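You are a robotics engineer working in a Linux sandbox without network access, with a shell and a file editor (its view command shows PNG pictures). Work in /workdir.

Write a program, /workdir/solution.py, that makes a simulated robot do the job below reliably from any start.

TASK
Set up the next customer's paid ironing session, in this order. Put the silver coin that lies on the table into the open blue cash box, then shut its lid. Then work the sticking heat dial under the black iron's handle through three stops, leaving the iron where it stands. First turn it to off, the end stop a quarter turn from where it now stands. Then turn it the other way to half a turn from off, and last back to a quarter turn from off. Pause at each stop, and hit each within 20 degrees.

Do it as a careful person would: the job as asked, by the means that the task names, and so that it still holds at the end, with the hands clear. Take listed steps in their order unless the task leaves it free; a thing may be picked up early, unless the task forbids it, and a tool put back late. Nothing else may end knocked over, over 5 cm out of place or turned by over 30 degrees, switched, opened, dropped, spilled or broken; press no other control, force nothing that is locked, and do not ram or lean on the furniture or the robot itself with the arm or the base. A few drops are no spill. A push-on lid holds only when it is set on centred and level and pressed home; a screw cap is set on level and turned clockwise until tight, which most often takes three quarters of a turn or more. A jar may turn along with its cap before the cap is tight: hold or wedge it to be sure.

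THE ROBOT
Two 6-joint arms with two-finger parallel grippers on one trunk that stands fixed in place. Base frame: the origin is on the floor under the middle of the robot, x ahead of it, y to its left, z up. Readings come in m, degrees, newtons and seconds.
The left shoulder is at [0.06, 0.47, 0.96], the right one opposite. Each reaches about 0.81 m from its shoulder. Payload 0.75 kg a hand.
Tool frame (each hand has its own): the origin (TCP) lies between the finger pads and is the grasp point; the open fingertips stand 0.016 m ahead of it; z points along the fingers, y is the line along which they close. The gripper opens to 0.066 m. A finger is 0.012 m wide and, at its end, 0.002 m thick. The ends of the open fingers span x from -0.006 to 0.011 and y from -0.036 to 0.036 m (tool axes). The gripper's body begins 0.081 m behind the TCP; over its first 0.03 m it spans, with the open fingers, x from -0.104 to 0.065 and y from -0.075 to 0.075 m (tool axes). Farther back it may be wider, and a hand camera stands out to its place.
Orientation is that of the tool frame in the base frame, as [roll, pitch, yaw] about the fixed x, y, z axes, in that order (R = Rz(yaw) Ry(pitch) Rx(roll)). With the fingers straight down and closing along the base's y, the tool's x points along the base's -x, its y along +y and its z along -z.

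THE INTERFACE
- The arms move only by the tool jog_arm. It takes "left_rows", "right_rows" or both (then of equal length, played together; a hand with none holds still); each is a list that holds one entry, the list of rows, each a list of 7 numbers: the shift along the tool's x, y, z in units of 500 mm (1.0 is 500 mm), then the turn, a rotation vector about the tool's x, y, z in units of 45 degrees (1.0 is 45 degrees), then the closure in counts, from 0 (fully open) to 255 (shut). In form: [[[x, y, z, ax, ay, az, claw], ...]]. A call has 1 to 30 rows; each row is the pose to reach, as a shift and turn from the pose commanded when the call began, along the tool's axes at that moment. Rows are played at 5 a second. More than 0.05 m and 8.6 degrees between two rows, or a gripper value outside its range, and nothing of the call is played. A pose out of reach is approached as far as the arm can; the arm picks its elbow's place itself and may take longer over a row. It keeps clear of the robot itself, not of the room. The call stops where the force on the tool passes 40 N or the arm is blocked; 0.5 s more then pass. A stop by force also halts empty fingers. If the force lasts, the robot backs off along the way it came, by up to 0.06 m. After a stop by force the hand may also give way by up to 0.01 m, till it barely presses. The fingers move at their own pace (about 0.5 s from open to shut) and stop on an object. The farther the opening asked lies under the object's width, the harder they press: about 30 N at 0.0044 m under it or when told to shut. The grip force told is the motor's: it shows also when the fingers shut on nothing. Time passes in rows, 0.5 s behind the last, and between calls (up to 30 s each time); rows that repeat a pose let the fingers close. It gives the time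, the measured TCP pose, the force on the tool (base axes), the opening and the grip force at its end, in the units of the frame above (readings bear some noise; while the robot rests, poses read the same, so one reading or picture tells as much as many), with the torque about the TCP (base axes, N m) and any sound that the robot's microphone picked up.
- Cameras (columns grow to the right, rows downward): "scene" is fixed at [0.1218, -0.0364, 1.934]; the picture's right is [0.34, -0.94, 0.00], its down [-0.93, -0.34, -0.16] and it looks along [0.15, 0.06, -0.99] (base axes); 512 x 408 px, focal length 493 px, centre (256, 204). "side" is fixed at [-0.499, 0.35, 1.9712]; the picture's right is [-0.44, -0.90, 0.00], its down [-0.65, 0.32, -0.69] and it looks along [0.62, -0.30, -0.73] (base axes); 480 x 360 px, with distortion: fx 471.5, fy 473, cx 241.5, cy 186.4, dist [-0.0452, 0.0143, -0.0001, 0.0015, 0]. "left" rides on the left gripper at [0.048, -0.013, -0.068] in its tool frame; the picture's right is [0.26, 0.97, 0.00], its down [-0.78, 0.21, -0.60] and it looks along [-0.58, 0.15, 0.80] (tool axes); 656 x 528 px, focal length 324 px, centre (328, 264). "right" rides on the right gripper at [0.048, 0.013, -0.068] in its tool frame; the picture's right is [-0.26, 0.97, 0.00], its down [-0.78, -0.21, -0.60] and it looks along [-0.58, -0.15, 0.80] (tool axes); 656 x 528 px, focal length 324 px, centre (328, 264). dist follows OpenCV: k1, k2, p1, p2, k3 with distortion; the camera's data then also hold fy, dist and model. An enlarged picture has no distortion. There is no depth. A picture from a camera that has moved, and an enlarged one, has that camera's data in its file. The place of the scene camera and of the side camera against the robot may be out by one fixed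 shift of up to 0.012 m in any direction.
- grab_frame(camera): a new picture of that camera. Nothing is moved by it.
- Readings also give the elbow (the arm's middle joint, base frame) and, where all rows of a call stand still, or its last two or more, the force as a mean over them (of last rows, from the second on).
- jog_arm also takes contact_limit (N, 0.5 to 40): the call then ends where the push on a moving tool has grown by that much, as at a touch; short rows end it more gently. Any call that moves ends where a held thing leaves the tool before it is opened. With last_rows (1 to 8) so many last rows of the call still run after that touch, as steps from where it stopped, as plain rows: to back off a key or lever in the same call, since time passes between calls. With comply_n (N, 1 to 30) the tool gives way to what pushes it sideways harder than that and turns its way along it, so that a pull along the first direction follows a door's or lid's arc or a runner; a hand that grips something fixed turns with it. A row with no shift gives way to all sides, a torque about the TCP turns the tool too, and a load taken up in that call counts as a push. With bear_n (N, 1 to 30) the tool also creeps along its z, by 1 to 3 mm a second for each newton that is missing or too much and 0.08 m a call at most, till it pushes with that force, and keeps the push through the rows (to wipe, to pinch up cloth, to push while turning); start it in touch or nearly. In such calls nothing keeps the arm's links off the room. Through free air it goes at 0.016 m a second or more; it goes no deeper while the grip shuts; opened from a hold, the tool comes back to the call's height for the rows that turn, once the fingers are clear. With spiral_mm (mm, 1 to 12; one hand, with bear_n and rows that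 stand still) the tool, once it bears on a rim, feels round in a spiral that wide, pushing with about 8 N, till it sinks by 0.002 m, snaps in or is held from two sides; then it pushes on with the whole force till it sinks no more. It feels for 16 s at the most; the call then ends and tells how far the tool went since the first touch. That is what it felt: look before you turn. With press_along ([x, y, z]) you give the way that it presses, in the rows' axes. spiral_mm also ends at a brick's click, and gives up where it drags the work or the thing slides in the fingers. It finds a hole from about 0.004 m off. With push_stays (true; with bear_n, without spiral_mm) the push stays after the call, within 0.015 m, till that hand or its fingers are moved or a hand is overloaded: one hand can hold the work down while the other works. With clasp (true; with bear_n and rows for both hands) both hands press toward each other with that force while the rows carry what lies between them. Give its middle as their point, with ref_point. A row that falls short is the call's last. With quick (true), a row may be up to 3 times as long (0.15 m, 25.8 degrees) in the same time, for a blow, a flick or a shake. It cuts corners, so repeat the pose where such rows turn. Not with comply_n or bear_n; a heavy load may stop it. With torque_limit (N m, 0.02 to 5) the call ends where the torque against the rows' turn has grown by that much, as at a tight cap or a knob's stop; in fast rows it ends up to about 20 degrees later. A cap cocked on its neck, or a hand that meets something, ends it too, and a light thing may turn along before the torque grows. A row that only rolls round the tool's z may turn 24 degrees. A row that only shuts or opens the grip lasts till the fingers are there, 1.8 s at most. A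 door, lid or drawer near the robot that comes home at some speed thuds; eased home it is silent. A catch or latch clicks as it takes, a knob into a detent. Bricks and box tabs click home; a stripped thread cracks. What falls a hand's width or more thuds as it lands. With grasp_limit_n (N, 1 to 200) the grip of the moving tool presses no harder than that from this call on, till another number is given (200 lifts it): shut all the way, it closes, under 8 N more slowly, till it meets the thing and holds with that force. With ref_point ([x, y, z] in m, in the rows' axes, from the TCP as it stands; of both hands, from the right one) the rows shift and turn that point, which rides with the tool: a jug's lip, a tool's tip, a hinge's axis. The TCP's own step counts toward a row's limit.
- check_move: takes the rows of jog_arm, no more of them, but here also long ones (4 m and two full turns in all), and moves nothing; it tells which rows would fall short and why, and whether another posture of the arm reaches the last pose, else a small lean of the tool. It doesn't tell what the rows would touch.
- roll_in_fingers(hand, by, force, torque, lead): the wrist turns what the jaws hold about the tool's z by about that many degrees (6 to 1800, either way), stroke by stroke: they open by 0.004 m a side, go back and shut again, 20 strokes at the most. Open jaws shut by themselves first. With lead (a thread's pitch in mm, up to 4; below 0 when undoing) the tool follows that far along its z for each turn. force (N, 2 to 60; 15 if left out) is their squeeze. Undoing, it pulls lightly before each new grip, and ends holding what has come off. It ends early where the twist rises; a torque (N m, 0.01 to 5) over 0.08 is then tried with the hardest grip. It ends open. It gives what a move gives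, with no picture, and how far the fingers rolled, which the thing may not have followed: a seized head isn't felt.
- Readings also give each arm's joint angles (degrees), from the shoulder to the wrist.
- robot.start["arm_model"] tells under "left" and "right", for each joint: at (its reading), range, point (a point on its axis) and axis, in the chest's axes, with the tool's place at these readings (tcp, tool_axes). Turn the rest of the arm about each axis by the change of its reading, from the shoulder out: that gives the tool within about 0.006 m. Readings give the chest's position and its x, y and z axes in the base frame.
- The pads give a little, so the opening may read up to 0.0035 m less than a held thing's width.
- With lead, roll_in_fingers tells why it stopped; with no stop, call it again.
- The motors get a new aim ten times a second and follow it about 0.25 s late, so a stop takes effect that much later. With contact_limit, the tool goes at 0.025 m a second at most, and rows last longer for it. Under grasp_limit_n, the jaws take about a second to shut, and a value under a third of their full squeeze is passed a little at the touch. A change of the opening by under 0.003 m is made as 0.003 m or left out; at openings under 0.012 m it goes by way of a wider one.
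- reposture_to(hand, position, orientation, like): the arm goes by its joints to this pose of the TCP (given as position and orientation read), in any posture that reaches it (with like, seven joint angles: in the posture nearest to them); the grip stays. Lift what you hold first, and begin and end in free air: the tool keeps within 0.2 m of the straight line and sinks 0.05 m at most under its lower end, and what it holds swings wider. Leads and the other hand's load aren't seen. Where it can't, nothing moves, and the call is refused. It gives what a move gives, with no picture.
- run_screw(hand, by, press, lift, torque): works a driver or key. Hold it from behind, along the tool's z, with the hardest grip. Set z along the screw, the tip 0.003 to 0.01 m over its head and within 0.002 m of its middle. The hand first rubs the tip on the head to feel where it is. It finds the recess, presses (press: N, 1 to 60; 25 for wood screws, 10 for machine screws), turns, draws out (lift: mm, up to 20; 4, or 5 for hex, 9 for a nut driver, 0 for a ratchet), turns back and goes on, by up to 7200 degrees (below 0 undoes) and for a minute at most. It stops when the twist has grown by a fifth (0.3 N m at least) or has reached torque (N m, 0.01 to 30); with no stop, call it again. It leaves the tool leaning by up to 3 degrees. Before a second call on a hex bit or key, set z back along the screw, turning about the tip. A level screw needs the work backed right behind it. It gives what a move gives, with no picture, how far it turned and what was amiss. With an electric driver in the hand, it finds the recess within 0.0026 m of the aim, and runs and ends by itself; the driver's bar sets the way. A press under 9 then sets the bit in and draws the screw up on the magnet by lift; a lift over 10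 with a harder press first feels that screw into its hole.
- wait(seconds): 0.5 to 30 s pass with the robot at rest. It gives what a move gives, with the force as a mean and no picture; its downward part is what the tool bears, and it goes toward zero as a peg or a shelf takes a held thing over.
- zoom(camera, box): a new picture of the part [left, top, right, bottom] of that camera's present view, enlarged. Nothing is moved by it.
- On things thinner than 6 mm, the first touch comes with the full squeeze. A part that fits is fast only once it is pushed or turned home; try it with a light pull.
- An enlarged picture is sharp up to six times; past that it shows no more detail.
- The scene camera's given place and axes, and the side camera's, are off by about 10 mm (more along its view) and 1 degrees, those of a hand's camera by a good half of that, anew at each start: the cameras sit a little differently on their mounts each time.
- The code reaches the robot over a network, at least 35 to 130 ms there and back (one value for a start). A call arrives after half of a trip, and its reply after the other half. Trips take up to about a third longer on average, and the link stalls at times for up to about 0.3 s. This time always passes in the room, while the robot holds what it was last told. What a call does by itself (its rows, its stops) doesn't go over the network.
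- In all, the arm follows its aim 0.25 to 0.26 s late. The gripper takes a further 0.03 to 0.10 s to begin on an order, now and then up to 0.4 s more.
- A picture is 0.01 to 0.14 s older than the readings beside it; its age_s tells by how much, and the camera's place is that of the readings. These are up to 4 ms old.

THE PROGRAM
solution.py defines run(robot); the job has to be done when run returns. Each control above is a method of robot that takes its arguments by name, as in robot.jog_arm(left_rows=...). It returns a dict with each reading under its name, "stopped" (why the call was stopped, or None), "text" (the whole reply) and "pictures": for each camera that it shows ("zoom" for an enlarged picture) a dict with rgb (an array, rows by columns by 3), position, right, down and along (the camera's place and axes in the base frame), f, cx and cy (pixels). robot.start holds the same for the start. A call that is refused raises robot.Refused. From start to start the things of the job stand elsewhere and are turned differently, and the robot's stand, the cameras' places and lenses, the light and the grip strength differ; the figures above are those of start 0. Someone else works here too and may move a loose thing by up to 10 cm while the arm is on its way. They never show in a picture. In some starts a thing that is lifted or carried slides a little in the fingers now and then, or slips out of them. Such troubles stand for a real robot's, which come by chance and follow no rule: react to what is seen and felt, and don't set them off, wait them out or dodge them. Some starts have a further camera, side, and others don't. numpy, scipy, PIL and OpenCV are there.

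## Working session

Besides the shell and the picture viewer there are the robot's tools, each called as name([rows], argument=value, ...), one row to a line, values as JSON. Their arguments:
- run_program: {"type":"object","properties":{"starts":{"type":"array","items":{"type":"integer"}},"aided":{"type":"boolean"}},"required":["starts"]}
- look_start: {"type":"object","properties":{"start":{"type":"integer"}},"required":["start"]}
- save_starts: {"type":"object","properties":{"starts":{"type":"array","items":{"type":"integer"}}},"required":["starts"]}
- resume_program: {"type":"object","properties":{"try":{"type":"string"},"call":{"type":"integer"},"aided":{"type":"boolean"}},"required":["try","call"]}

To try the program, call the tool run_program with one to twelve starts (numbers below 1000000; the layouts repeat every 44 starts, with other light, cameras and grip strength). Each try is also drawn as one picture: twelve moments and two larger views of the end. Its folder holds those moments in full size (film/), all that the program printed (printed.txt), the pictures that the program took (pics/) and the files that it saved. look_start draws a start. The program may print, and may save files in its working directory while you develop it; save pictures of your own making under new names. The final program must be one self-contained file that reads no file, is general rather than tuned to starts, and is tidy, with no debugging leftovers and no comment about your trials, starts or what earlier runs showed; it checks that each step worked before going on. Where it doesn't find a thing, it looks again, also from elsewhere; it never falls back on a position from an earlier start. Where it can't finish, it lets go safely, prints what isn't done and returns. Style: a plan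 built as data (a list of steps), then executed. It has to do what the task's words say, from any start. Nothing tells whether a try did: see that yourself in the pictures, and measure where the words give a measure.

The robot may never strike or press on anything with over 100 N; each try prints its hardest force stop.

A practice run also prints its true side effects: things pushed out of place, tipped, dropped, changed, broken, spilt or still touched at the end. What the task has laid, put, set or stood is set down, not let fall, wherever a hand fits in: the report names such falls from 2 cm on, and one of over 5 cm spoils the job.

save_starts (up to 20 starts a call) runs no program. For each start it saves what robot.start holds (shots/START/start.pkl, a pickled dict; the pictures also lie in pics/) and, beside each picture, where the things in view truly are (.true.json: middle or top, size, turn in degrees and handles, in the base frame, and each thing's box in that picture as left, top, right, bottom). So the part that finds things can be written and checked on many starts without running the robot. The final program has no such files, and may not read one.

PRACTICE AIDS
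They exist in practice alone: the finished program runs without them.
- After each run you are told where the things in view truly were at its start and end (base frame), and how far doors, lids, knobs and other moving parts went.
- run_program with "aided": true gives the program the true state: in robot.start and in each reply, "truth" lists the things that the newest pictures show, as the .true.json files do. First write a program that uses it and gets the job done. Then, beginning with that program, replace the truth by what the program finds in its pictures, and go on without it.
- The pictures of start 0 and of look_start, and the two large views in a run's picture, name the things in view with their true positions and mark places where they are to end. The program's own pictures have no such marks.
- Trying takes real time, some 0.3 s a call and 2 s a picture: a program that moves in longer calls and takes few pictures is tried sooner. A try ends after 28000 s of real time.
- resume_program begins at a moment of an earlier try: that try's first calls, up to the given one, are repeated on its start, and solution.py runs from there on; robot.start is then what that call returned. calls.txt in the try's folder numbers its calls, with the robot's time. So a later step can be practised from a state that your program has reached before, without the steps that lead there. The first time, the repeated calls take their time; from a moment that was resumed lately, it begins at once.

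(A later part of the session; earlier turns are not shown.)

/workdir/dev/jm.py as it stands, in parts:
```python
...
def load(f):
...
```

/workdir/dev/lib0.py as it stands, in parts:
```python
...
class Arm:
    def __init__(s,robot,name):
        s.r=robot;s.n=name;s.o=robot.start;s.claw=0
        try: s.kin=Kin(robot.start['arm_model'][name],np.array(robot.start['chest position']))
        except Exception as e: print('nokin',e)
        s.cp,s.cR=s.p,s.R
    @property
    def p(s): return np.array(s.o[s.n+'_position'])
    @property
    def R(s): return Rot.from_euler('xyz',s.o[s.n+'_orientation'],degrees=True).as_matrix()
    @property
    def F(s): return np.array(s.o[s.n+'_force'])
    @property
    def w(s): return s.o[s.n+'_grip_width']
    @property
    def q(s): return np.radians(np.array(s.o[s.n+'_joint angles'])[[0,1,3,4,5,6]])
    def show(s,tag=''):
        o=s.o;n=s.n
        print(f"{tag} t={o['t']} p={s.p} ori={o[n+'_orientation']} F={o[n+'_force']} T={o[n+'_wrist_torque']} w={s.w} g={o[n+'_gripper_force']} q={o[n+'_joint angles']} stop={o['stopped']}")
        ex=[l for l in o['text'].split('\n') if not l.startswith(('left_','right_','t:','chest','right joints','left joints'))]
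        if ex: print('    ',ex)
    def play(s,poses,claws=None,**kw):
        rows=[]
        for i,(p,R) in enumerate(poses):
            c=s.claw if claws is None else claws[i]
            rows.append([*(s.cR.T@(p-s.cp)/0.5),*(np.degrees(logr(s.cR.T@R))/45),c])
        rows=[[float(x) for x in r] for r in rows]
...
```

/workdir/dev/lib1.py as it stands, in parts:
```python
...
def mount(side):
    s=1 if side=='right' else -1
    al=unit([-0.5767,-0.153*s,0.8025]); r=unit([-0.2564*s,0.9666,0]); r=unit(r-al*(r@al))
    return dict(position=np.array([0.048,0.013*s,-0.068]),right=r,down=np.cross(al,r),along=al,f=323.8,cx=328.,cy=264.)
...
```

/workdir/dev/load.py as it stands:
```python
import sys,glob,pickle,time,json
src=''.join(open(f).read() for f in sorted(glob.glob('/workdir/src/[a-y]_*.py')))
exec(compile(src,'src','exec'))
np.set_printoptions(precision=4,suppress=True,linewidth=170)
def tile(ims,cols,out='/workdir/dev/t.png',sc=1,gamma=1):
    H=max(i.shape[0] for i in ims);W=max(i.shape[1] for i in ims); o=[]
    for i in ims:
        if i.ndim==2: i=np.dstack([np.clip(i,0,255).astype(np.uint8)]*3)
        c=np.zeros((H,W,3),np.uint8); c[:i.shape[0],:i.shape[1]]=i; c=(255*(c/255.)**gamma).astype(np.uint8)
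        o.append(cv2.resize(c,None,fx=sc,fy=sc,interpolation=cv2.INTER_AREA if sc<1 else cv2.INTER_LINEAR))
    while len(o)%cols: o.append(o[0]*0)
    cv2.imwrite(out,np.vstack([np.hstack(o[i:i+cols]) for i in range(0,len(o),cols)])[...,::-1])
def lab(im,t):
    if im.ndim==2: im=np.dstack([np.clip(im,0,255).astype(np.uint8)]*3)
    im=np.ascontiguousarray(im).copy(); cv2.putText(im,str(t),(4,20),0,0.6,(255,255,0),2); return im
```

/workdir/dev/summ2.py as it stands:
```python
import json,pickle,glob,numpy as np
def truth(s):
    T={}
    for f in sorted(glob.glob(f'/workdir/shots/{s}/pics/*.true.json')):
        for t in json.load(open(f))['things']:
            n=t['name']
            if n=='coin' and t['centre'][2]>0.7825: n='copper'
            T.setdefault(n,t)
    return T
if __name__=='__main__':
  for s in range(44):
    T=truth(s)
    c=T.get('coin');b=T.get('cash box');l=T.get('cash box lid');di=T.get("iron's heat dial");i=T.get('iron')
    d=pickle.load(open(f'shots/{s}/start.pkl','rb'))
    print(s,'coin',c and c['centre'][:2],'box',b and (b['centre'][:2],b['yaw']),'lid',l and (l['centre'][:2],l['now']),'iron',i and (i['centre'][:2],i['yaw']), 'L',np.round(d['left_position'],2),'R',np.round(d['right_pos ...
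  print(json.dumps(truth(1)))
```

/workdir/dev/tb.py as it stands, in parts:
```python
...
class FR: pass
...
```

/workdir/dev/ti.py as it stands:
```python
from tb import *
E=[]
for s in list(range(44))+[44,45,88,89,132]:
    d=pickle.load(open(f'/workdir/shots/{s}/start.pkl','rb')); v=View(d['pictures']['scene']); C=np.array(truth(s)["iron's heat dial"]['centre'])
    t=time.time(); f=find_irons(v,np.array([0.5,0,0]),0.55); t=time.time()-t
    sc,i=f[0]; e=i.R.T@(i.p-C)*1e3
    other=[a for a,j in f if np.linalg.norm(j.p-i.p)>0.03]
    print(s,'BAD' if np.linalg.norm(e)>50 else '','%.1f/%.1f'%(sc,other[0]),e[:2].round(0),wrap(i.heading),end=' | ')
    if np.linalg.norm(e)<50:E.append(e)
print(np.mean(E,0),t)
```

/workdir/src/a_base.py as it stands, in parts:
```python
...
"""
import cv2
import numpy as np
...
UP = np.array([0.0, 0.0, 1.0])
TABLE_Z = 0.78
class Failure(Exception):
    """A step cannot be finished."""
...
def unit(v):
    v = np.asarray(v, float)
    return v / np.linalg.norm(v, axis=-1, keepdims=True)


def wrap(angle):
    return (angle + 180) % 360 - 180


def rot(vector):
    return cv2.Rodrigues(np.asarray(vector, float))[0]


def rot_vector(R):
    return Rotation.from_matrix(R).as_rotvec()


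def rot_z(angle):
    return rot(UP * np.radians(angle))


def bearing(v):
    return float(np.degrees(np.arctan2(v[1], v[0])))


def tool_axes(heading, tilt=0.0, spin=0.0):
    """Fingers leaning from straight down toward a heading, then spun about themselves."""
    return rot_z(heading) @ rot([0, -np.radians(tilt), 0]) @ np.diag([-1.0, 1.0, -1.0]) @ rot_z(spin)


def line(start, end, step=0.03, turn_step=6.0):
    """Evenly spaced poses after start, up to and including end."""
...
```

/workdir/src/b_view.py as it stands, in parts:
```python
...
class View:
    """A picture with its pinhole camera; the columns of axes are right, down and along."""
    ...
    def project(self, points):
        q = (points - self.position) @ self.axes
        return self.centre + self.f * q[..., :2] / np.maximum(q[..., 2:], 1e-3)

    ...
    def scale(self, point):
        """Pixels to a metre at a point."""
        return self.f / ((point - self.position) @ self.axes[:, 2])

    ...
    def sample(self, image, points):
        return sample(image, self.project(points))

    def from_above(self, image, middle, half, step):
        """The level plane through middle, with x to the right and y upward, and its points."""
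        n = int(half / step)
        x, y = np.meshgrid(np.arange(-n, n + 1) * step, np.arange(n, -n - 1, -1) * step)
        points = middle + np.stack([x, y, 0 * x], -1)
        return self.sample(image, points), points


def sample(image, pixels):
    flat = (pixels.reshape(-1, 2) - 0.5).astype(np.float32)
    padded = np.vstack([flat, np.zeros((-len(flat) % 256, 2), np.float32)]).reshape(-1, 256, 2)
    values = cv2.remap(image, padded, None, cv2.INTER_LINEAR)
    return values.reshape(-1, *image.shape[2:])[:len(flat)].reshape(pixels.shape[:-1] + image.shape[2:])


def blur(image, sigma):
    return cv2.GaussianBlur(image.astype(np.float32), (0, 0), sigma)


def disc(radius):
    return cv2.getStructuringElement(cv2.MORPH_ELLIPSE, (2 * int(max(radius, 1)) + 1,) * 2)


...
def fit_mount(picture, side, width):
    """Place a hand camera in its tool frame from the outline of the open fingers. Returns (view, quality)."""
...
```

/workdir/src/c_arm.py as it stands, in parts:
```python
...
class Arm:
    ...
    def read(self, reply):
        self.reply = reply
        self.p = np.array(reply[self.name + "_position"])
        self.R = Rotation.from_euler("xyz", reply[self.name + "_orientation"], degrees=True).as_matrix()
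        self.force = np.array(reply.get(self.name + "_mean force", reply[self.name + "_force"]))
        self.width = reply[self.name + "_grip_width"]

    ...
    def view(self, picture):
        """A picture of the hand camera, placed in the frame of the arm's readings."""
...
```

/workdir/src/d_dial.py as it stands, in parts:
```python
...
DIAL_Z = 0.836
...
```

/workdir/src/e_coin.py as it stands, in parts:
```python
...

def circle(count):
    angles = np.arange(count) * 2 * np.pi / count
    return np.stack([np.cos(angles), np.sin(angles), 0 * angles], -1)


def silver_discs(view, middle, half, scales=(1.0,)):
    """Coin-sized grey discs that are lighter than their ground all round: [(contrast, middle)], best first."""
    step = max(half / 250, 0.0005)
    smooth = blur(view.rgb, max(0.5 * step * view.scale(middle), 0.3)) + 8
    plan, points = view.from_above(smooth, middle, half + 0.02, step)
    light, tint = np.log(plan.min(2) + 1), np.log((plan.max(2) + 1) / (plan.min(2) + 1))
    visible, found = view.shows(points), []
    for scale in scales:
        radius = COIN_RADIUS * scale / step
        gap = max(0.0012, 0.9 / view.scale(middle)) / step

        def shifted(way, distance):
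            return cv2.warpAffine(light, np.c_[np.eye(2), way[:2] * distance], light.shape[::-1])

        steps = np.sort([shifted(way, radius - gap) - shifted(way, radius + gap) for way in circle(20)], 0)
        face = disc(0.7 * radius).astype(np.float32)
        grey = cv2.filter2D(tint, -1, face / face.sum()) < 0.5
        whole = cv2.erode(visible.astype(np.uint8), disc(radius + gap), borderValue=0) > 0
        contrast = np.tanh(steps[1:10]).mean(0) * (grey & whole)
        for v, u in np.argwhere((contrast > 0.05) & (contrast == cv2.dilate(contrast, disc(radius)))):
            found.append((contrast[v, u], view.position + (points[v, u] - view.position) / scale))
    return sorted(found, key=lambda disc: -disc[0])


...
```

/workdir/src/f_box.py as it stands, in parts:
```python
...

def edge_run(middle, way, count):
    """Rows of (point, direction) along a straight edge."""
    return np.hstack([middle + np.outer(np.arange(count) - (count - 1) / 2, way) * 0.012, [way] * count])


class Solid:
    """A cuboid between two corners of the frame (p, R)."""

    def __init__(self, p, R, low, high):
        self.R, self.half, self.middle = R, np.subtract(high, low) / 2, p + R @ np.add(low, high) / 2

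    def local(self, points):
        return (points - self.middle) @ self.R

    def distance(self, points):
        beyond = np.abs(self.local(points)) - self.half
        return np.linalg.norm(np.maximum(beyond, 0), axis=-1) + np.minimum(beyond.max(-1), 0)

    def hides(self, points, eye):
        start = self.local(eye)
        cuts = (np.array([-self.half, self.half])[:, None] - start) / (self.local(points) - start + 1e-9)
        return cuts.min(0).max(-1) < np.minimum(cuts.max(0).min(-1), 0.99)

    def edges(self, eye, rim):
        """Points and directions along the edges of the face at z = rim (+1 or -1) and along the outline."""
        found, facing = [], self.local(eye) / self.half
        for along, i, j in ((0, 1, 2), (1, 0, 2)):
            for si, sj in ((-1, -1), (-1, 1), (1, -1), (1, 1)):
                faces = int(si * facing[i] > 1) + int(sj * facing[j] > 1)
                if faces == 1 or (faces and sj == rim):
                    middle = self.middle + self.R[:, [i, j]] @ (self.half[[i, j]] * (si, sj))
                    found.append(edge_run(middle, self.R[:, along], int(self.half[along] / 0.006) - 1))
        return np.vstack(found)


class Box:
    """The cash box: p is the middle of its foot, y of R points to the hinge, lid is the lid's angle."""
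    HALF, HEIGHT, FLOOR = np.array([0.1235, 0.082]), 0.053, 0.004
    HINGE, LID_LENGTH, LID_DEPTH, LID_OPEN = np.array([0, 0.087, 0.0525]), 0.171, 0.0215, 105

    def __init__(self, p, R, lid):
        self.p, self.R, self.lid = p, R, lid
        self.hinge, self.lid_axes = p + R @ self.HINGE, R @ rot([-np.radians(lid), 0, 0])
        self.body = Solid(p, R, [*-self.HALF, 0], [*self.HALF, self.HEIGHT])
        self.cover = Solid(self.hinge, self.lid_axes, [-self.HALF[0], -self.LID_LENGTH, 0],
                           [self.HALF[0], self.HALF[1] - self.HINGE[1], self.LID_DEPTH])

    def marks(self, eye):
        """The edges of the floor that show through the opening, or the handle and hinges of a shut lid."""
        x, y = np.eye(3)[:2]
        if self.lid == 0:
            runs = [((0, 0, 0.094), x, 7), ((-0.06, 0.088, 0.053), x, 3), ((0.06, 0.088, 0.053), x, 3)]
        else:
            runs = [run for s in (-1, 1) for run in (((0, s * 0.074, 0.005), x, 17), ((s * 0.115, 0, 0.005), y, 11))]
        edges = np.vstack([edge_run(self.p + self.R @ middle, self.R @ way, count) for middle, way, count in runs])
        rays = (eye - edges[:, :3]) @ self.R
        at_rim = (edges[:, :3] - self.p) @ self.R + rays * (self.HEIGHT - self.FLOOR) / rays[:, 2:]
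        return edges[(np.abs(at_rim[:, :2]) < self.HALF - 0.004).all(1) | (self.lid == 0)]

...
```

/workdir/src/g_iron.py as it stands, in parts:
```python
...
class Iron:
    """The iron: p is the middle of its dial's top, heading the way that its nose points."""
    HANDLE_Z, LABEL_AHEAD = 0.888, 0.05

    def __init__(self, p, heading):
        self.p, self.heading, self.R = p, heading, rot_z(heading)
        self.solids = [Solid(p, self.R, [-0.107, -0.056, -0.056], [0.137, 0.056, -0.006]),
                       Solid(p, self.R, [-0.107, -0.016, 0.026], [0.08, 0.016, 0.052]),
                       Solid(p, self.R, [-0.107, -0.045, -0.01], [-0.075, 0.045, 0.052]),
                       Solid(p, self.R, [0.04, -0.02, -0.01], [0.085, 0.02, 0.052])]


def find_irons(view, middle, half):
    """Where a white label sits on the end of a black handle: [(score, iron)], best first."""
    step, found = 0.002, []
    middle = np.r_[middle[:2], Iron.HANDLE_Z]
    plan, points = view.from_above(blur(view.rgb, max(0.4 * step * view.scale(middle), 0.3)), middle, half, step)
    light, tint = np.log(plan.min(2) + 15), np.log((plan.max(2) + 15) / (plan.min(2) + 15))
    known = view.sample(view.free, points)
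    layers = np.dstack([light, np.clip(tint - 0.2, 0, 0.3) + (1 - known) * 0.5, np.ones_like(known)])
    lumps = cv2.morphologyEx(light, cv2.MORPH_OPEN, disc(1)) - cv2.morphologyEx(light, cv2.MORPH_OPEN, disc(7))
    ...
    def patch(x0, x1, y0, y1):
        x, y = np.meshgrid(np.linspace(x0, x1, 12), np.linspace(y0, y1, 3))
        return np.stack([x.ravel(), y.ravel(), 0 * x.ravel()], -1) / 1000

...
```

```bash
cd /workdir; cat > dev/s.py <<'E'
from tb import *
ims=[]
for s in (0,15,16,17,18,21,27,28,29,33,35,88,132,2,5,6,26,34):
    d=pickle.load(open(f'/workdir/shots/{s}/start.pkl','rb')); v=View(d['pictures']['scene']); C=np.array(truth(s)["iron's heat dial"]['centre'])
    f=find_irons(v,np.array([0.5,0,0]),0.55)
    i=[j for a,j in f if np.linalg.norm(j.p-C)>0.05][0]
    x,y=np.meshgrid(np.arange(-.15,.15,.001),np.arange(.08,-.08,-.001))
    ims.append(lab(v.sample(v.rgb,np.r_[i.p[:2],.888]+np.stack([x,y,0*x],-1)@i.R.T),s))
for s in (2,6,8,12,20,26,39,40,43,10,0,41):
    d=pickle.load(open(f'/workdir/runs/010_start{s}/cal.pkl','rb')); v=View(d['iron']); T=d['T']; C=np.array(T["iron's heat dial"]['centre'])
    i=find_irons(v,C,0.2)
    if not i: continue
    print(s,round(v.f),[round(float(a),1) for a,_ in i[:3]],i[0][1].heading); i=i[0][1]
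    ims.append(lab(v.sample(v.rgb,np.r_[i.p[:2],.888]+np.stack([x,y,0*x],-1)@i.R.T),s))
tile(ims,6,gamma=.8)
E
cd dev; python s.py
```

```text
2 1415 [2.0, 1.4, 1.2] 220
6 1330 [2.3, 1.4, 1.3] 264
8 1504 [2.3, 1.5, 0.9] 184
12 1551 [2.2, 2.2, 1.4] 268
20 1508 [2.4, 2.0, 1.2] 116
26 1971 [2.2, 1.5, 1.1] 84
39 1361 [2.5, 2.2, 2.2] 348
40 1371 [2.7, 2.6, 1.2] 104
43 1701 [1.5, 1.3, 1.2] 296
10 1293 [2.1, 2.1, 0.9] 112
0 1511 [1.8, 1.1, 1.0] 84
41 1186 [1.6, 1.6, 1.6] 84
```

View /workdir/dev/t.png

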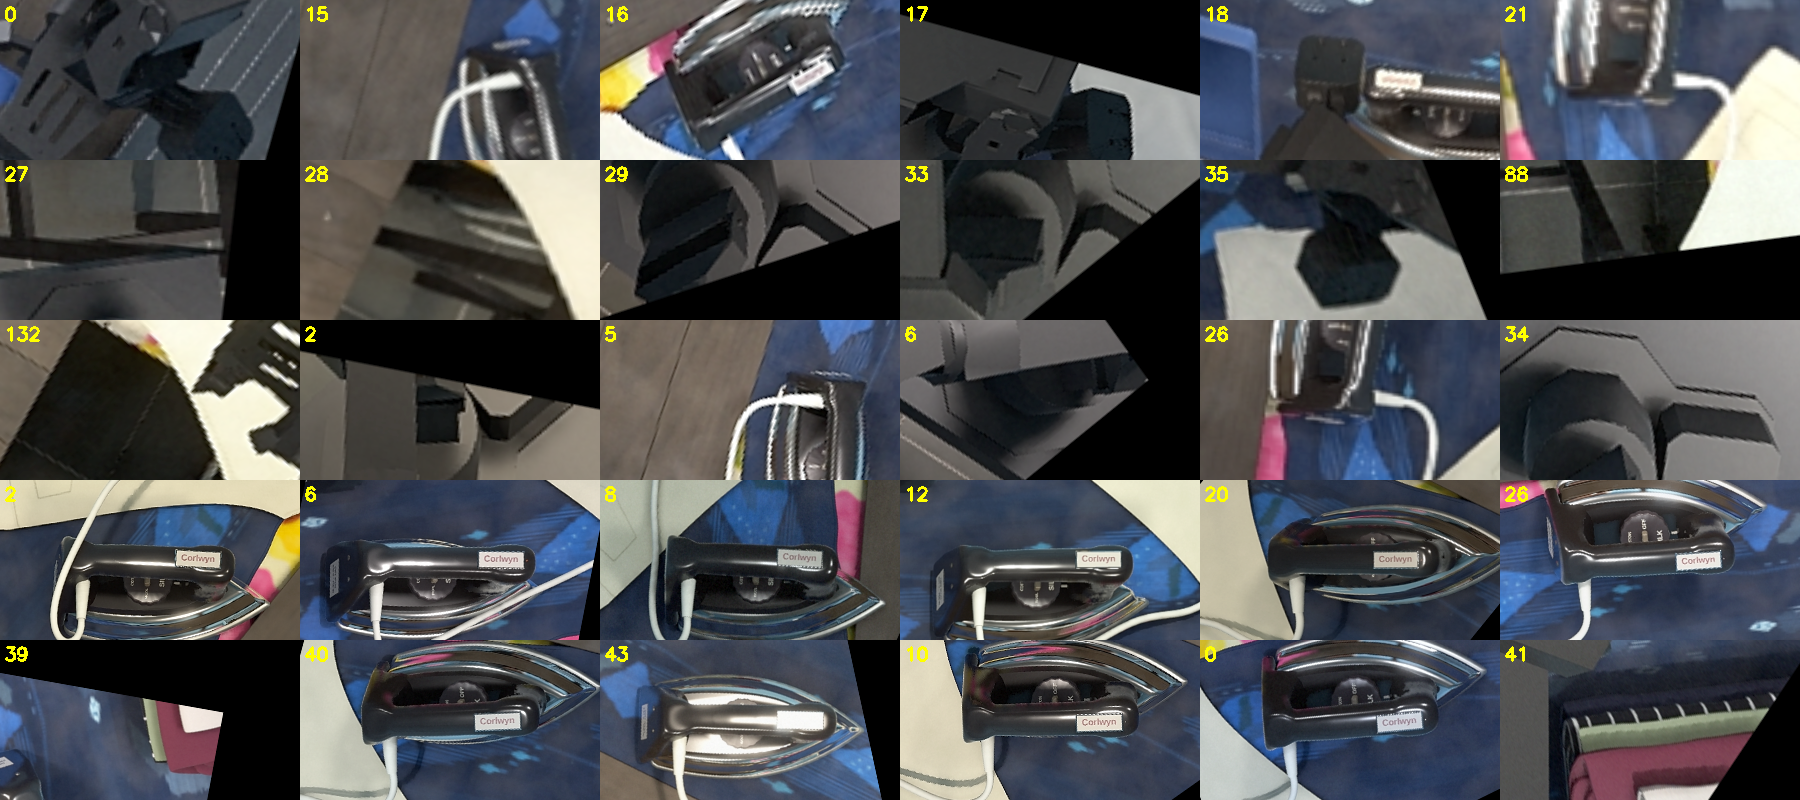

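```bash
cd /workdir; python - <<'E'
p='/workdir/src/g_iron.py'; s=open(p).read()
a=s.index('def find_irons')
s=s[:a]+'''def patch(x0, x1, y0, y1, z=0):
    x, y = np.meshgrid(np.linspace(x0, x1, 6), np.linspace(y0, y1, 3))
    return np.stack([x.ravel(), y.ravel(), np.full(x.size, z)], -1) / 1000


IRON_PATCHES = np.array([  # mm from the label's middle: label, its dark border, handle, cord sleeve, chrome sides
    *(patch(x, x + 16, y, y + 2) for x in (-18, 2) for y in (-6, 4)),
    patch(-20, 20, 11, 13), patch(-20, 20, -13, -11), patch(26, 30, -6, 6), patch(-33, -27, -7, 7),
    patch(-125, -35, -9, 9), patch(-125, -121, -45, -25, -12),
    *(patch(-110, 20, y, y + 16, -80) for y in (-50, 34))])


def find_irons(view, middle, half):
    """Where a white label sits on the end of a black handle: [(score, iron)], best first."""
    step, found = 0.002, []
    middle = np.r_[middle[:2], Iron.HANDLE_Z]
    pixels = step * view.scale(middle)
    smooth = blur(view.rgb, max(0.4 * pixels, 0.3)) + 20
    white, tint = np.sqrt(smooth.min(2) / 275), np.log(smooth.max(2) / smooth.min(2))
    busy = np.minimum(blur(np.abs(white - blur(white, 2 * pixels)), 3 * pixels), 0.08)
    layers = np.dstack([white, np.clip(tint - 0.2, 0, 0.3), busy, np.ones_like(white)]) * view.free[..., None]
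    plan, points = view.from_above(layers, middle, half, step)
    lumps = blur(cv2.morphologyEx(plan[..., 0], cv2.MORPH_TOPHAT, disc(7)) * (plan[..., 0] > 0.6), 2.5)
    peaks = np.argwhere((lumps > 0.08) & (lumps == cv2.dilate(lumps, disc(5))))
    shifts = np.array([(x, y, 0) for x in np.arange(-14, 15, 2) for y in np.arange(-4, 5, 2)]) / 1000
    headings = np.arange(0, 360, 4)
    spots = np.einsum("hij,spkj->hspki", np.array([rot_z(h) for h in headings]), shifts[:, None, None] + IRON_PATCHES)
    for v, u in sorted(peaks, key=lambda peak: -lumps[tuple(peak)])[:12]:
        white, tint, busy, shown = np.moveaxis(view.sample(layers, points[v, u] + spots).mean(-2), -1, 0)
        label, border = white[..., :4], white[..., 4:8] + 1 - shown[..., 4:8]
        score = (label.min(-1) + label.mean(-1) - border.max(-1) - border.mean(-1) + white[..., 9] - white[..., 8]
                 - 2 * tint[..., 8] + shown[..., 8] + 5 * busy[..., 10:].max(-1) - 1)
        h, s = np.unravel_index(score.argmax(), score.shape)
        dial = points[v, u] + rot_z(headings[h]) @ (shifts[s] - [Iron.LABEL_AHEAD, 0, 0])
        found.append((score[h, s], Iron(np.r_[dial[:2], DIAL_Z], headings[h])))
    return sorted(found, key=lambda iron: -iron[0])
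'''
open(p,'w').write(s)
E
cd dev; python ti.py; python s.py
```

```text
0  1.2/0.6 [  8. -24.] 88 | 1  1.5/0.7 [-2.  5.] 60 | 2  1.4/1.0 [  8. -11.] -140 | 3  1.6/0.7 [-23.   9.] 92 | 4  1.5/0.6 [3. 5.] 68 | 5  1.7/0.8 [19.  1.] -76 | 6  1.5/0.8 [  4. -18.] -96 | 7  1.5/0.8 [-24. -19.] 96 | 8  1.2/0.8 [ 28. -17.] -172 | 9  1.5/0.7 [ 16. -37.] 64 | 10  1.6/0.8 [ 13. -10.] 112 | 11  1.5/0.7 [ -0. -16.] -100 | 12  1.4/0.8 [ -7. -19.] -88 | 13  1.3/0.7 [22. -0.] 84 | 14  1.3/0.6 [-21.  -3.] 108 | 15  1.3/0.7 [-2.  2.] -60 | 16  1.0/0.7 [30. 25.] 96 | 17  1.2/0.9 [ -3. -14.] 96 | 18  1.4/0.6 [6. 0.] 92 | 19  1.6/0.8 [1. 5.] -68 | 20  1.2/0.8 [ 16. -20.] 120 | 21  1.3/0.7 [10.  6.] 80 | 22  1.3/0.8 [1. 0.] 96 | 23  1.3/0.7 [16.  8.] 88 | 24  1.5/1.1 [ -9. -24.] 80 | 25  1.1/0.7 [-2. -4.] 92 | 26  1.2/0.7 [-17.  -4.] 92 | 27  1.4/0.7 [ 33. -28.] 68 | 28  1.3/0.8 [-19.   7.] -112 | 29  1.5/0.8 [  9. -13.] 104 | 30  1.5/0.7 [-3.  8.] -80 | 31  1.1/0.7 [-13.  10.] 92 | 32  1.2/0.7 [ 19. -10.] 80 | 33  1.6/0.7 [12.  6.] -84 | 34  1.4/0.7 [31. 17.] -88 | 35  1.0/0.8 [ 5. -1.] 100 | 36  1.4/0.6 [-3.  5.] 112 | 37  1.2/0.8 [-19.  28.] 96 | 38  1.4/0.8 [24. 11.] -72 | 39  1.4/0.8 [-0.  3.] -84 | 40  1.4/0.6 [-8.  3.] 104 | 41  0.9/0.5 [-13.  26.] -76 | 42  1.2/0.6 [5. 9.] -52 | 43  1.1/0.6 [ 4. -9.] -64 | 44  1.3/0.7 [  2. -21.] 92 | 45  1.4/0.6 [ 5. 24.] 60 | 88  1.0/0.8 [38. 23.] 88 | 89  1.5/0.7 [3. 3.] 60 | 132  1.4/0.7 [39. -8.] 96 | [ 4.9819 -1.5837  4.    ] 1.1443507671356201
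2 1415 [1.3, 0.8, 0.8] 220
6 1330 [1.5, 0.8, 0.7] 264
8 1504 [1.2, 1.2, 0.8] 188
12 1551 [1.5, 0.7, 0.7] 272
20 1508 [1.1, 1.1, 0.7] 112
26 1971 [1.4, 1.4, 0.6] 88
39 1361 [1.6, 0.9, 0.8] 276
40 1371 [1.4, 0.5, 0.5] 108
43 1701 [1.2, 0.6, 0.6] 296
10 1293 [1.4, 0.6, 0.6] 112
0 1511 [1.1, 0.6, 0.5] 88
41 1186 [0.3, 0.3, 0.3] 184
```

```bash
cd /workdir; sed -i 's/HANDLE_Z, LABEL_AHEAD = 0.888, 0.05/HANDLE_Z, LABEL_AHEAD = 0.888, 0.055/' src/g_iron.py
python - <<'E'
p='/workdir/src/f_box.py'; s=open(p).read()
a=s.index('class Solid:'); b=s.index('class Box:')
solid=s[a:b]; s=s[:a]+s[b:]
a=s.index('def edge_run'); b=s.index('class Box:')
run=s[a:b]; s=s[:a]+s[b:]
s=s.replace('''    def marks(self, eye):''','''    @property
    def walls(self):
        (x, y), z = self.HALF + 0.002, self.HEIGHT
        spans = [((-x, -y), (x, 0.01 - y)), ((-x, y - 0.01), (x, y)), ((-x, -y), (0.01 - x, y)), ((x - 0.01, -y), (x, y))]
        return [Solid(self.p, self.R, [*low, 0], [*high, z]) for low, high in spans]

    @property
    def solids(self):
        """The walls, the lid with its lip, and the lid's handle."""
        return self.walls + [Solid(self.hinge, self.lid_axes, [-0.125, -0.175, 0], [0.125, 0, self.LID_TOP]),
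                             Solid(self.hinge, self.lid_axes, [-0.048, -0.093, 0], [0.048, -0.081, 0.046])]

    def marks(self, eye):''')
s=s.replace("HINGE, LID_LENGTH, LID_DEPTH, LID_OPEN = np.array([0, 0.087, 0.0525]), 0.171, 0.0215, 105","HINGE, LID_OPEN = np.array([0, 0.087, 0.0525]), 105\n    LID_LENGTH, LID_DEPTH, LID_TOP = 0.171, 0.0215, 0.03  # the lid's wall is LID_DEPTH high, its top bulges to LID_TOP")
open(p,'w').write(s)
p='/workdir/src/a_base.py'; s=open(p).read()
s=s.rstrip('\n')+'\n\n\n'+'''def circle(count):
    angles = np.arange(count) * 2 * np.pi / count
    return np.stack([np.cos(angles), np.sin(angles), 0 * angles], -1)


'''+run+solid.rstrip('\n')+'\n'
open(p,'w').write(s)
p='/workdir/src/e_coin.py'; s=open(p).read()
a=s.index('def circle'); b=s.index('def silver_discs'); s=s[:a]+s[b:]
open(p,'w').write(s)
E
cat > src/c_arm.py <<'E'


# ---------------------------------------------------------------- arms

STIFFNESS = np.array([190.0, 143.0, 286.0, 115.0, 115.0, 115.0])  # N m / rad: waist, shoulder, elbow, wrist
OPEN, AJAR, SHUT = 0, 115, 255  # claw counts
TIP = np.array([0.008, 0.0, 0.016])  # the corner of the fingertips that touches first
STRETCH = 0.59  # the longest way from shoulder to wrist that is used
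FINGER_CORNERS = np.array([(x, y, 0.018) for x in (-0.004, 0.01) for y in (-0.001, 0.004)]
                          + [(x, y, -0.055) for x in (-0.028, 0.026) for y in (-0.001, 0.034)])
FINGER_BALLS = np.array([(3, 2, 9, 8), (2, 5, -5, 12), (2, 9, -25, 18), (0, 14, -52, 27)]) / 1000  # x, y, z, radius
HAND_BALLS = np.array([(0, -47, -105, 33), (0, 0, -100, 33), (0, 47, -105, 33), (-48, 0, -112, 30), (-82, 0, -108, 30),
                       (46, 0, -78, 26), (38, 0, -108, 26), (0, 0, -148, 42)]) / 1000
TABLE = Solid(np.zeros(3), np.eye(3), [-1, -2, 0], [2, 2, TABLE_Z])
STAND = Solid(np.zeros(3), np.eye(3), [-1, -2, 0], [0.18, 2, 0.85])


def touching(point, R):
    """The pose with the fingertips at a point."""
    return point - R @ TIP, R


class Arm:
    """One arm. Its joints are soft and stick, so each aim leads the wanted pose by what they need.

    The hand truly leans a few degrees from its readings. That lean is learnt from level things that its camera
    sees, and R and all poses given to the arm are free of it.
    """

    def __init__(self, robot, name):
        self.robot, self.name, self.claw = robot, name, OPEN
        model = robot.start["arm_model"][name]
        points = np.array(model["point"]) + robot.start["chest position"]
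        self.shoulder = points[1]
        self.upper = np.linalg.norm(points[3] - points[1])
        self.lower = np.linalg.norm(points[5] - points[3])
        self.hand = np.linalg.norm(np.add(model["tcp"], robot.start["chest position"]) - points[5])
        self.lean, self.clicks = np.zeros(3), 0
        self.read(robot.start)
        self.find_aim()
        self.mount, _ = fit_mount(robot.start["pictures"][name], name, self.width)

    def read(self, reply):
        self.reply = reply
        self.p = np.array(reply[self.name + "_position"])
        self.R_read = Rotation.from_euler("xyz", reply[self.name + "_orientation"], degrees=True).as_matrix()
        self.force = np.array(reply.get(self.name + "_mean force", reply[self.name + "_force"]))
        self.width = reply[self.name + "_grip_width"]

    @property
    def R(self):
        return self.leaning(self.p).T @ self.R_read

    @property
    def tip(self):
        return self.p + self.R @ TIP

    def facing(self, point):
        return bearing(point - self.shoulder)

    def leaning(self, p):
        return rot(rot_z(self.facing(p)) @ self.lean)

    def level(self, point, normal):
        """Learn from the normal that a level thing was seen to have. Returns its true place, and the turn to that."""
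        self.lean += rot_z(-self.facing(self.p)) @ np.cross(UP, normal)
        turn = rot(np.cross(normal, UP))
        return self.p + turn @ (point - self.p), turn

    # ---- shape and reach

    def posture(self, p, R):
        """Angles (rad) of waist, shoulder and elbow; places and axes of the six joints."""
        wrist = p - self.hand * R[:, 2]
        d = wrist - self.shoulder
        out = unit(d * [1, 1, 0])
        a, b = self.upper, self.lower
        c = min(np.linalg.norm(d), a + b - 1e-3)
        rise = np.arctan2(d[2], d @ out) + np.arccos((a * a + c * c - b * b) / (2 * a * c))
        bend = np.pi - np.arccos((a * a + b * b - c * c) / (2 * a * b))
        elbow = self.shoulder + a * (np.cos(rise) * out + np.sin(rise) * UP)
        across = np.array([-out[1], out[0], 0])
        return (np.array([np.arctan2(d[1], d[0]), -rise, bend]),
                np.array([self.shoulder, self.shoulder, elbow, wrist, wrist, wrist]),
                np.array([UP, across, across, *R.T]))

    def stretch(self, p, R):
        return np.linalg.norm(p - self.hand * R[:, 2] - self.shoulder)

    def reaches(self, p, R):
        if not 0.2 < self.stretch(p, R) <= STRETCH + 1e-6:
            return False
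        _, (_, _, elbow, wrist, _, _), _ = self.posture(p, R)
        return -0.54 < unit(wrist - elbow) @ R[:, 2] < 0.96

    def room(self, poses, solids, width=None, fingers=True):
        """For each pose, the smallest gap between the arm and the solids."""
        finger = FINGER_BALLS + [0, (self.width if width is None else width) / 2, 0, 0]
        hand = np.vstack([HAND_BALLS, finger, finger * [1, -1, 1, 1]]) if fingers else HAND_BALLS
        share = np.linspace(0, 1, 8)[:, None]
        middles = []
        for p, R in poses:
            _, (_, _, elbow, wrist, _, _), _ = self.posture(p, R)
            middles.append(np.vstack([p + hand[:, :3] @ R.T, elbow + share * (wrist - elbow)]))
        gaps = np.min([solid.distance(np.array(middles)) for solid in solids], axis=0)
        return (gaps - np.r_[hand[:, 3], [0.038] * len(share)]).min(1)

    def awkwardness(self, poses, solids, **shape):
        """What speaks against a run of poses: cramped room and a stretched arm. Infinite if it cannot be done."""
        if not all(self.reaches(*pose) for pose in poses):
            return np.inf
        room, stretch = self.room(poses, solids, **shape).min(), max(self.stretch(*pose) for pose in poses)
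        return np.inf if room < 0.006 else (max(0.045 - room, 0) / 0.004) ** 2 + max(stretch - 0.56, 0) * 350

    # ---- routes

    def coordinates(self, p, R):
        """A pose as the wrist's bearing, reach and height, then the hand's twist and swing against that bearing."""
        wrist = p - self.hand * R[:, 2] - self.shoulder
        R = rot_z(-bearing(wrist)) @ R
        swing = np.cross(-UP, R[:, 2]) / np.sinc(np.arccos(min(-R[2, 2], 1)) / np.pi)
        return np.array([bearing(wrist), np.hypot(*wrist[:2]), wrist[2], bearing(rot(-swing) @ -R[:, 0]), *swing[:2]])

    def pose(self, coordinates):
        turn, reach, height, twist, *swing = coordinates
        R = rot_z(turn) @ rot([*swing, 0]) @ tool_axes(twist)
        return self.shoulder + rot_z(turn) @ [reach, 0, height] + self.hand * R[:, 2], R

    def sweep(self, start, end):
        """Poses from start to end, blended in coordinates."""
        count = len(line(start, end, 0.025, 5))
        a, b = self.coordinates(*start), self.coordinates(*end)
        return [self.pose(c) for c in np.linspace(a, b, max(count, int(abs(b[3] - a[3]) / 5)) + 1)[1:]]

    def raised(self, p, R, height):
        """Ways to bring a pose up to a height within reach: straight up, leaning over, or back along the fingers."""
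        rise = height - p[2]
        if rise <= 0:
            return [(p, R)]
        top, across = p + UP * rise, np.cross(unit((p - self.shoulder) * [1, 1, 0]), UP)
        leant = min((rot(across * np.radians(a)) @ R for a in range(0, 31, 5)),
                    key=lambda R: max(self.stretch(top, R), STRETCH))
        ways = [self.coordinates(*pose) for pose in ((top, R), (top, leant), (p + R[:, 2] * rise / R[2, 2], R))]
        for way in ways:
            way[1] = min(way[1], np.sqrt(STRETCH ** 2 - way[2] ** 2))
        return [self.pose(way) for way in ways]

    def route(self, start, goal, solids):
        """The shortest way that keeps well clear of the solids, or None."""
        solids = [*solids, TABLE, STAND]
        least = min(0.02, *self.room([start, goal], solids)) - 0.006

        def leg(a, b):
            poses = self.sweep(a, b)
            room = self.room(poses, solids)
            return (1 + (np.maximum(0.05 - room, 0) / 0.012) ** 2).sum() + 1e6 * (room.min() < least), poses

        routes = [leg(start, goal)]
        for height in (0.88, 0.94, 1.0, 1.08) if routes[0][0] > len(routes[0][1]) else ():
            ups = [(top, *leg(start, top)) for top in self.raised(*start, height)]
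            downs = [(top, *leg(top, goal)) for top in self.raised(*goal, height)]
            for (a, up_cost, up), (b, down_cost, down) in product(ups, downs):
                cost, over = leg(a, b)
                routes.append((up_cost + cost + down_cost, up + over + down))
        cost, poses = min(routes, key=lambda route: route[0])
        return poses if cost < 1e6 else None

    # ---- moving

    def lead(self, p, R, torques):
        """The aim at which the motors give these torques while the tool's readings are p and R."""
        _, places, axes = self.posture(p, R)
        turns = axes * (torques / STIFFNESS)[:, None]
        return p + np.cross(turns, p - places).sum(0), rot(turns.sum(0)) @ R

    def find_aim(self):
        """Work out the present aim from the force reading. Valid in free air."""
        _, places, axes = self.posture(self.p, self.R_read)
        self.aim = self.lead(self.p, self.R_read, -np.cross(axes, places[3] - places) @ self.force)

    def follow(self, poses, push=None, claw=None, **options):
        """Go through poses, exerting the force push (one for all, or one each). Returns why it stopped."""
        pushes = np.broadcast_to(np.zeros(3) if push is None else push, (len(poses), 3))
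        self.claw = self.claw if claw is None else claw
        angles, way, aims = self.posture(self.p, self.R_read)[0], np.zeros(3), []
        for (p, R), force in zip(poses, pushes):
            R = self.leaning(p) @ R
            new_angles, places, axes = self.posture(p, R)
            change, angles = new_angles - angles, new_angles
            way = np.where(np.abs(change) > 1e-5, np.clip(change / 8e-4, -1, 1), way)
            reach = np.linalg.norm((places[3] - places[0])[:2])
            friction = np.where(way > 0, [0.3, 0.16 + 3.46 * reach, 1.8], [0.3, 0.32 + 6.85 * reach, 2.2]) * way
            aim = self.lead(p, R, np.cross(axes, p - places) @ force + np.r_[friction, 0, 0, 0])
            aims += line(aims[-1] if aims else self.aim, aim, 0.045, 8.0)
        for first in range(0, len(aims), 30):
            part, (p0, R0) = aims[first:first + 30], self.aim
            rows = [[*map(float, R0.T @ (p - p0) / 0.5), *map(float, np.degrees(rot_vector(R0.T @ R)) / 45), self.claw]
                    for p, R in part]
            self.read(self.robot.jog_arm(**{self.name + "_rows": [rows]}, **options))
            self.aim = part[-1]
            self.clicks += "click" in self.reply["text"]
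            stopped = self.reply["stopped"] or ("out of reach" if "out of reach" in self.reply["text"] else None)
            if stopped or push is None:
                self.find_aim()
            if stopped:
                return stopped
        return None

    def move(self, p, R, within=None, step=0.02, **options):
        """Move in a straight line through free air; correct what is left over within."""
        for _ in range(3):
            stopped = self.follow(line((self.p, self.R), (p, R), step) + [(p, R)], **options)
            if stopped:
                raise Failure(f"the {self.name} arm was stopped: {stopped}")
            if within is None or np.linalg.norm(self.p - p) < within:
                break

    def travel(self, p, R, solids, **options):
        poses = self.route((self.p, self.R), (p, R), solids)
        stopped = self.follow(poses + [(p, R)], **options) if poses else "there is no clear way"
        if stopped:
            raise Failure(f"the {self.name} arm was stopped: {stopped}")

    def settle(self, p, R, force=4.0):
        """Come down slowly onto a surface that is expected at a pose, and rest on it. Returns the pose there."""
        for _ in range(6):
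            heights = np.arange(self.p[2] - p[2] - 0.0015, 0, -0.0015)
            poses = [(p + UP * z, R) for z in np.r_[heights, 0, [-0.001] * 6]]
            self.follow(poses, push=np.outer(np.r_[0 * heights, 0, 0.2, 0.4, 0.6, 0.8, 1, 1], -UP * force))
            sunk, p = p[2] - self.p[2], np.r_[p[:2], self.p[2]]
            if sunk < 0.002:
                return p, R
        raise Failure(f"the {self.name} hand found nothing to rest on")

    def rise(self, height):
        """Take the weight off the fingertips and lift them. Returns why it stopped."""
        heights = np.r_[0.001, 0.003, np.arange(0.006, height, 0.008), height]
        return self.follow([(self.p + UP * z, self.R) for z in heights])

    # ---- looking

    def view(self, picture):
        """A picture of the hand camera, placed by the arm's readings."""
        view = View(picture, self.p + self.R @ self.mount.position, self.R @ self.mount.axes)
        view.doubt = np.radians(3.0)
        for side in (-1, 1):
            corners = self.p + (FINGER_CORNERS + [0, self.width / 2, 0]) * [1, side, 1] @ self.R.T
            cv2.fillConvexPoly(view.free, cv2.convexHull(view.project(corners).astype(np.int32)), 0)
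        return view

    def look(self):
        return self.view(self.robot.grab_frame(camera=self.name)["pictures"][self.name])

    def look_at(self, point, radius):
        return self.view(enlarge(self.robot, self.name, self.view(self.mount.picture), point, radius))

    def viewpoint(self, point, distance, heading, tilt):
        """The pose in which a point shows in the clear part of the hand camera's picture."""
        R = tool_axes(heading, tilt)
        return point - R @ (self.mount.position + distance * unit([-0.27, 0, 1])), R


def enlarge(robot, camera, wide, point, radius):
    """An enlarged picture that reaches at least radius to each side of a point, if the camera's view allows."""
    half = wide.size * np.clip(radius * wide.scale(point) / wide.size[1], 1 / 12, 0.499)
    middle = np.clip(wide.project(point), half, wide.size - half)
    return robot.zoom(camera=camera, box=[int(k) for k in (*(middle - half), *(middle + half))])["pictures"]["zoom"]
E
sed -i 's/^import cv2$/from itertools import product\n\nimport cv2/' src/a_base.py
cat > src/h_plan.py <<'E'


# ---------------------------------------------------------------- choosing how to stand

def cheapest(options):
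    """Of (base cost, function giving the further cost, value), the lowest (cost, value); the value may be None."""
    best = np.inf, None
    for base, further, value in sorted(options, key=lambda option: option[0]):
        if base >= best[0]:
            break
        best = min(best, (base + further(value), value), key=lambda option: option[0])
    return best


def pinch_pose(point, heading, tilt, back=0.0):
    """The pose that has a coin lying at a point between the fingertips, or one drawn back from it."""
    R = tool_axes(heading, tilt)
    aside = rot_z(heading)[:, 0] * np.interp(tilt, [0, 12, 40], [0.005, 0.003, 0.001])
    return touching(point - aside + UP * min(back, 0.008) - R[:, 2] * max(back - 0.008, 0), R)


def pinch_stance(arm, spots, solids):
    """Of spots (cost, point), the best one to pinch or lay a coin at: (cost, (point, heading, tilt))."""
    def further(stance):
        return arm.awkwardness([pinch_pose(*stance, back) for back in (0, 0.03, 0.06, 0.09)], solids, width=0.037)

    return cheapest((cost + tilt + abs(offset) / 6, further, (point, arm.facing(point) + offset, tilt))
                    for cost, point in spots for offset in range(-120, 121, 15) for tilt in range(0, 41, 5))


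def box_spots(box, taken=()):
    """Places on the box's floor that are free of other coins; those near the middle cost least."""
    spots = [(np.hypot(x, y) * 200, box.p + box.R @ [x, y, Box.FLOOR])
             for x in np.linspace(-0.075, 0.075, 7) for y in np.linspace(-0.04, 0.04, 5)]
    return [(cost, p) for cost, p in spots if all(np.linalg.norm((p - q)[:2]) > 0.04 for q in taken)]


def lid_point(box, angle, along, gap):
    """The point off the lid's outer face, near its free edge, with the lid at an angle."""
    return box.hinge + Box(box.p, box.R, angle).lid_axes @ [along, -0.14, Box.LID_TOP + gap]


def lid_poses(box, stance, angles, gap=0.0):
    along, R = stance
    return [touching(lid_point(box, angle, along, gap), R) for angle in angles]


def lid_stance(arm, box):
    """How to tip the open lid over from behind with the shut fingers: (cost, (place along the lid, axes))."""
    def further(stance):
        (p, R), = behind = lid_poses(box, stance, [box.lid], 0.045)
        cost = arm.awkwardness(behind + [(p + UP * 0.04, R)], box.solids + [STAND], width=0)
        for angle in (box.lid, 85, 65) if cost < np.inf else ():
            swept = [solid for lid in (angle, angle - 20) for solid in Box(box.p, box.R, lid).solids]
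            cost += arm.awkwardness(lid_poses(box, stance, [angle], 0.01), swept, fingers=False) / 3
        return cost

    facing = arm.facing(box.hinge)
    return cheapest((abs(along) * 150 + abs(tilt) + abs(offset) / 8 + abs(spin) / 8, further,
                     (along, tool_axes(facing + offset, tilt, spin)))
                    for along in (0, -0.045, 0.045, -0.09, 0.09) for offset in range(-60, 61, 30)
                    for tilt in range(0, 41, 8) for spin in (0, -60, 60))
E
cat > dev/tp.py <<'E'
from tb import *
r=FR(); r.start=pickle.load(open('/workdir/shots/1/start.pkl','rb')); arms=[Arm(r,'left'),Arm(r,'right')]
def world(s):
    T=truth(s); return Box(np.array([*T['cash box']['centre'][:2],0.78]),rot_z(T['cash box']['yaw']),105),np.array([*T['coin']['centre'][:2],.78])
if __name__=='__main__':
  for s in range(44):
    box,C=world(s); t=time.time(); o=''
    for a in arms:
        c,st=pinch_stance(a,[(0,C)],box.solids); o+=' %s pick %s'%(a.name[0].upper(),'%.0f(%d,%d)'%(c,wrap(st[1]-a.facing(C)),st[2]) if st else '-')
        c,st=pinch_stance(a,box_spots(box),box.solids); o+=' put %s'%('%.0f(%d,%d)'%(c,wrap(st[1]-a.facing(st[0])),st[2]) if st else '-')
        c,st=lid_stance(a,box); o+=' lid %s'%('%.0f(%.2f,%d)'%(c,st[0],np.degrees(np.arccos(-st[1][2,2]))) if st else '-')
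    print(s,o,'%.1fs'%(time.time()-t))
E
cd dev; python tp.py
```

```text
0  L pick 12(15,0) put 15(15,0) lid 57(0.00,24) R pick 20(0,20) put - lid - 1.3s
1  L pick - put 24(75,0) lid 60(0.00,0) R pick 120(45,40) put - lid - 1.7s
2  L pick 42(15,30) put 20(-30,0) lid 57(0.00,24) R pick 0(0,0) put 78(-30,15) lid - 1.9s
3  L pick 12(0,10) put 38(-45,0) lid 56(0.00,0) R pick 30(0,30) put - lid - 2.1s
4  L pick 1(0,0) put 18(-30,0) lid 57(0.00,24) R pick 0(0,0) put - lid - 1.4s
5  L pick 23(0,10) put 11(0,0) lid 54(0.00,24) R pick 34(0,30) put - lid - 1.3s
6  L pick 98(15,40) put 13(0,0) lid 54(0.00,24) R pick 0(0,0) put - lid - 1.4s
7  L pick 28(15,25) put 15(15,0) lid 57(0.00,24) R pick 0(0,0) put - lid - 1.3s
8  L pick 39(60,25) put 23(60,0) lid 65(0.00,0) R pick 30(0,30) put - lid - 1.7s
9  L pick 41(0,25) put 13(0,0) lid 54(0.00,24) R pick 10(0,10) put - lid 91(-0.09,40) 1.4s
10  L pick 62(45,25) put 26(-75,0) lid 65(0.00,0) R pick 9(0,5) put 118(0,35) lid - 1.8s
11  L pick 35(0,35) put 25(-60,0) lid 66(0.00,0) R pick 0(0,0) put - lid - 1.6s
12  L pick 34(-45,0) put 40(45,0) lid 107(0.00,7) R pick 29(15,20) put - lid - 2.2s
13  L pick 37(0,35) put 32(-105,0) lid - R pick 0(0,0) put 108(0,35) lid - 1.9s
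14  L pick - put 32(-120,0) lid - R pick 0(0,0) put 64(-15,5) lid 151(0.09,40) 2.2s
15  L pick 12(0,10) put 16(-30,0) lid 58(0.00,24) R pick 0(0,0) put - lid - 1.3s
16  L pick 31(0,0) put 12(0,0) lid 54(0.00,24) R pick 30(0,30) put - lid - 1.3s
17  L pick - put 30(90,0) lid 64(0.00,0) R pick 11(0,10) put - lid - 1.8s
18  L pick 26(15,10) put 32(-120,0) lid - R pick 3(15,0) put 127(-15,40) lid - 1.8s
19  L pick 16(0,5) put 14(-15,0) lid 51(0.00,24) R pick 23(0,20) put - lid - 1.3s
20  L pick 41(90,25) put 18(30,0) lid 58(0.00,24) R pick 24(-15,15) put - lid - 1.4s
21  L pick 0(0,0) put 19(-30,0) lid 58(0.00,24) R pick 29(0,25) put - lid - 1.3s
22  L pick 66(105,35) put 40(60,5) lid 126(-0.04,7) R pick 49(15,25) put - lid 98(0.09,40) 2.3s
23  L pick 3(0,0) put 17(-15,0) lid 57(0.00,16) R pick 20(0,15) put - lid - 1.4s
24  L pick 96(105,40) put 28(90,0) lid 60(0.00,0) R pick 76(15,40) put - lid - 2.0s
25  L pick 5(0,5) put 22(-60,0) lid 68(0.00,0) R pick 0(0,0) put - lid - 1.5s
26  L pick 72(90,40) put 14(15,0) lid 55(0.00,24) R pick 50(30,40) put - lid 82(-0.09,40) 1.4s
27  L pick 29(0,25) put 14(-15,0) lid 51(0.00,24) R pick 0(0,0) put - lid - 1.2s
28  L pick 30(0,25) put 18(-30,0) lid 57(0.00,24) R pick 10(0,10) put - lid - 1.4s
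29  L pick 10(0,10) put 25(-75,0) lid 60(0.00,0) R pick 5(0,5) put - lid - 1.5s
30  L pick 34(0,30) put 27(-90,0) lid 69(0.00,0) R pick 0(0,0) put - lid - 1.6s
31  L pick 6(30,0) put 30(-90,0) lid 133(-0.09,40) R pick 9(0,5) put - lid - 1.6s
32  L pick 2(0,0) put 37(-45,5) lid 57(0.00,0) R pick 33(0,30) put - lid - 2.3s
33  L pick 129(45,40) put 24(-75,0) lid 92(-0.09,32) R pick 20(30,10) put 120(15,40) lid - 1.9s
34  L pick - put 15(0,0) lid 54(0.00,24) R pick 0(0,0) put - lid 81(-0.09,40) 1.7s
35  L pick - put 35(-120,0) lid 111(-0.09,0) R pick - put - lid - 2.3s
36  L pick 60(30,35) put 12(0,0) lid 53(0.00,24) R pick 0(0,0) put - lid - 1.5s
37  L pick 75(30,40) put 17(15,0) lid 50(0.00,24) R pick 0(0,0) put 105(15,35) lid - 1.8s
38  L pick 0(0,0) put 39(-45,0) lid 60(0.00,0) R pick 2(0,0) put - lid - 2.6s
39  L pick 21(15,5) put 14(-15,0) lid 55(0.00,24) R pick 1(0,0) put 141(-15,40) lid - 1.6s
40  L pick - put 37(30,0) lid - R pick 40(30,35) put 64(-15,5) lid 60(0.00,24) 3.2s
41  L pick 36(0,35) put 28(-75,0) lid 60(0.00,0) R pick 0(0,0) put - lid - 1.9s
42  L pick 33(0,30) put 19(-45,0) lid 60(0.00,24) R pick 0(0,0) put - lid - 1.6s
43  L pick 36(0,35) put 15(-15,0) lid 54(0.00,24) R pick 0(0,0) put 136(-15,40) lid - 1.6s
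```

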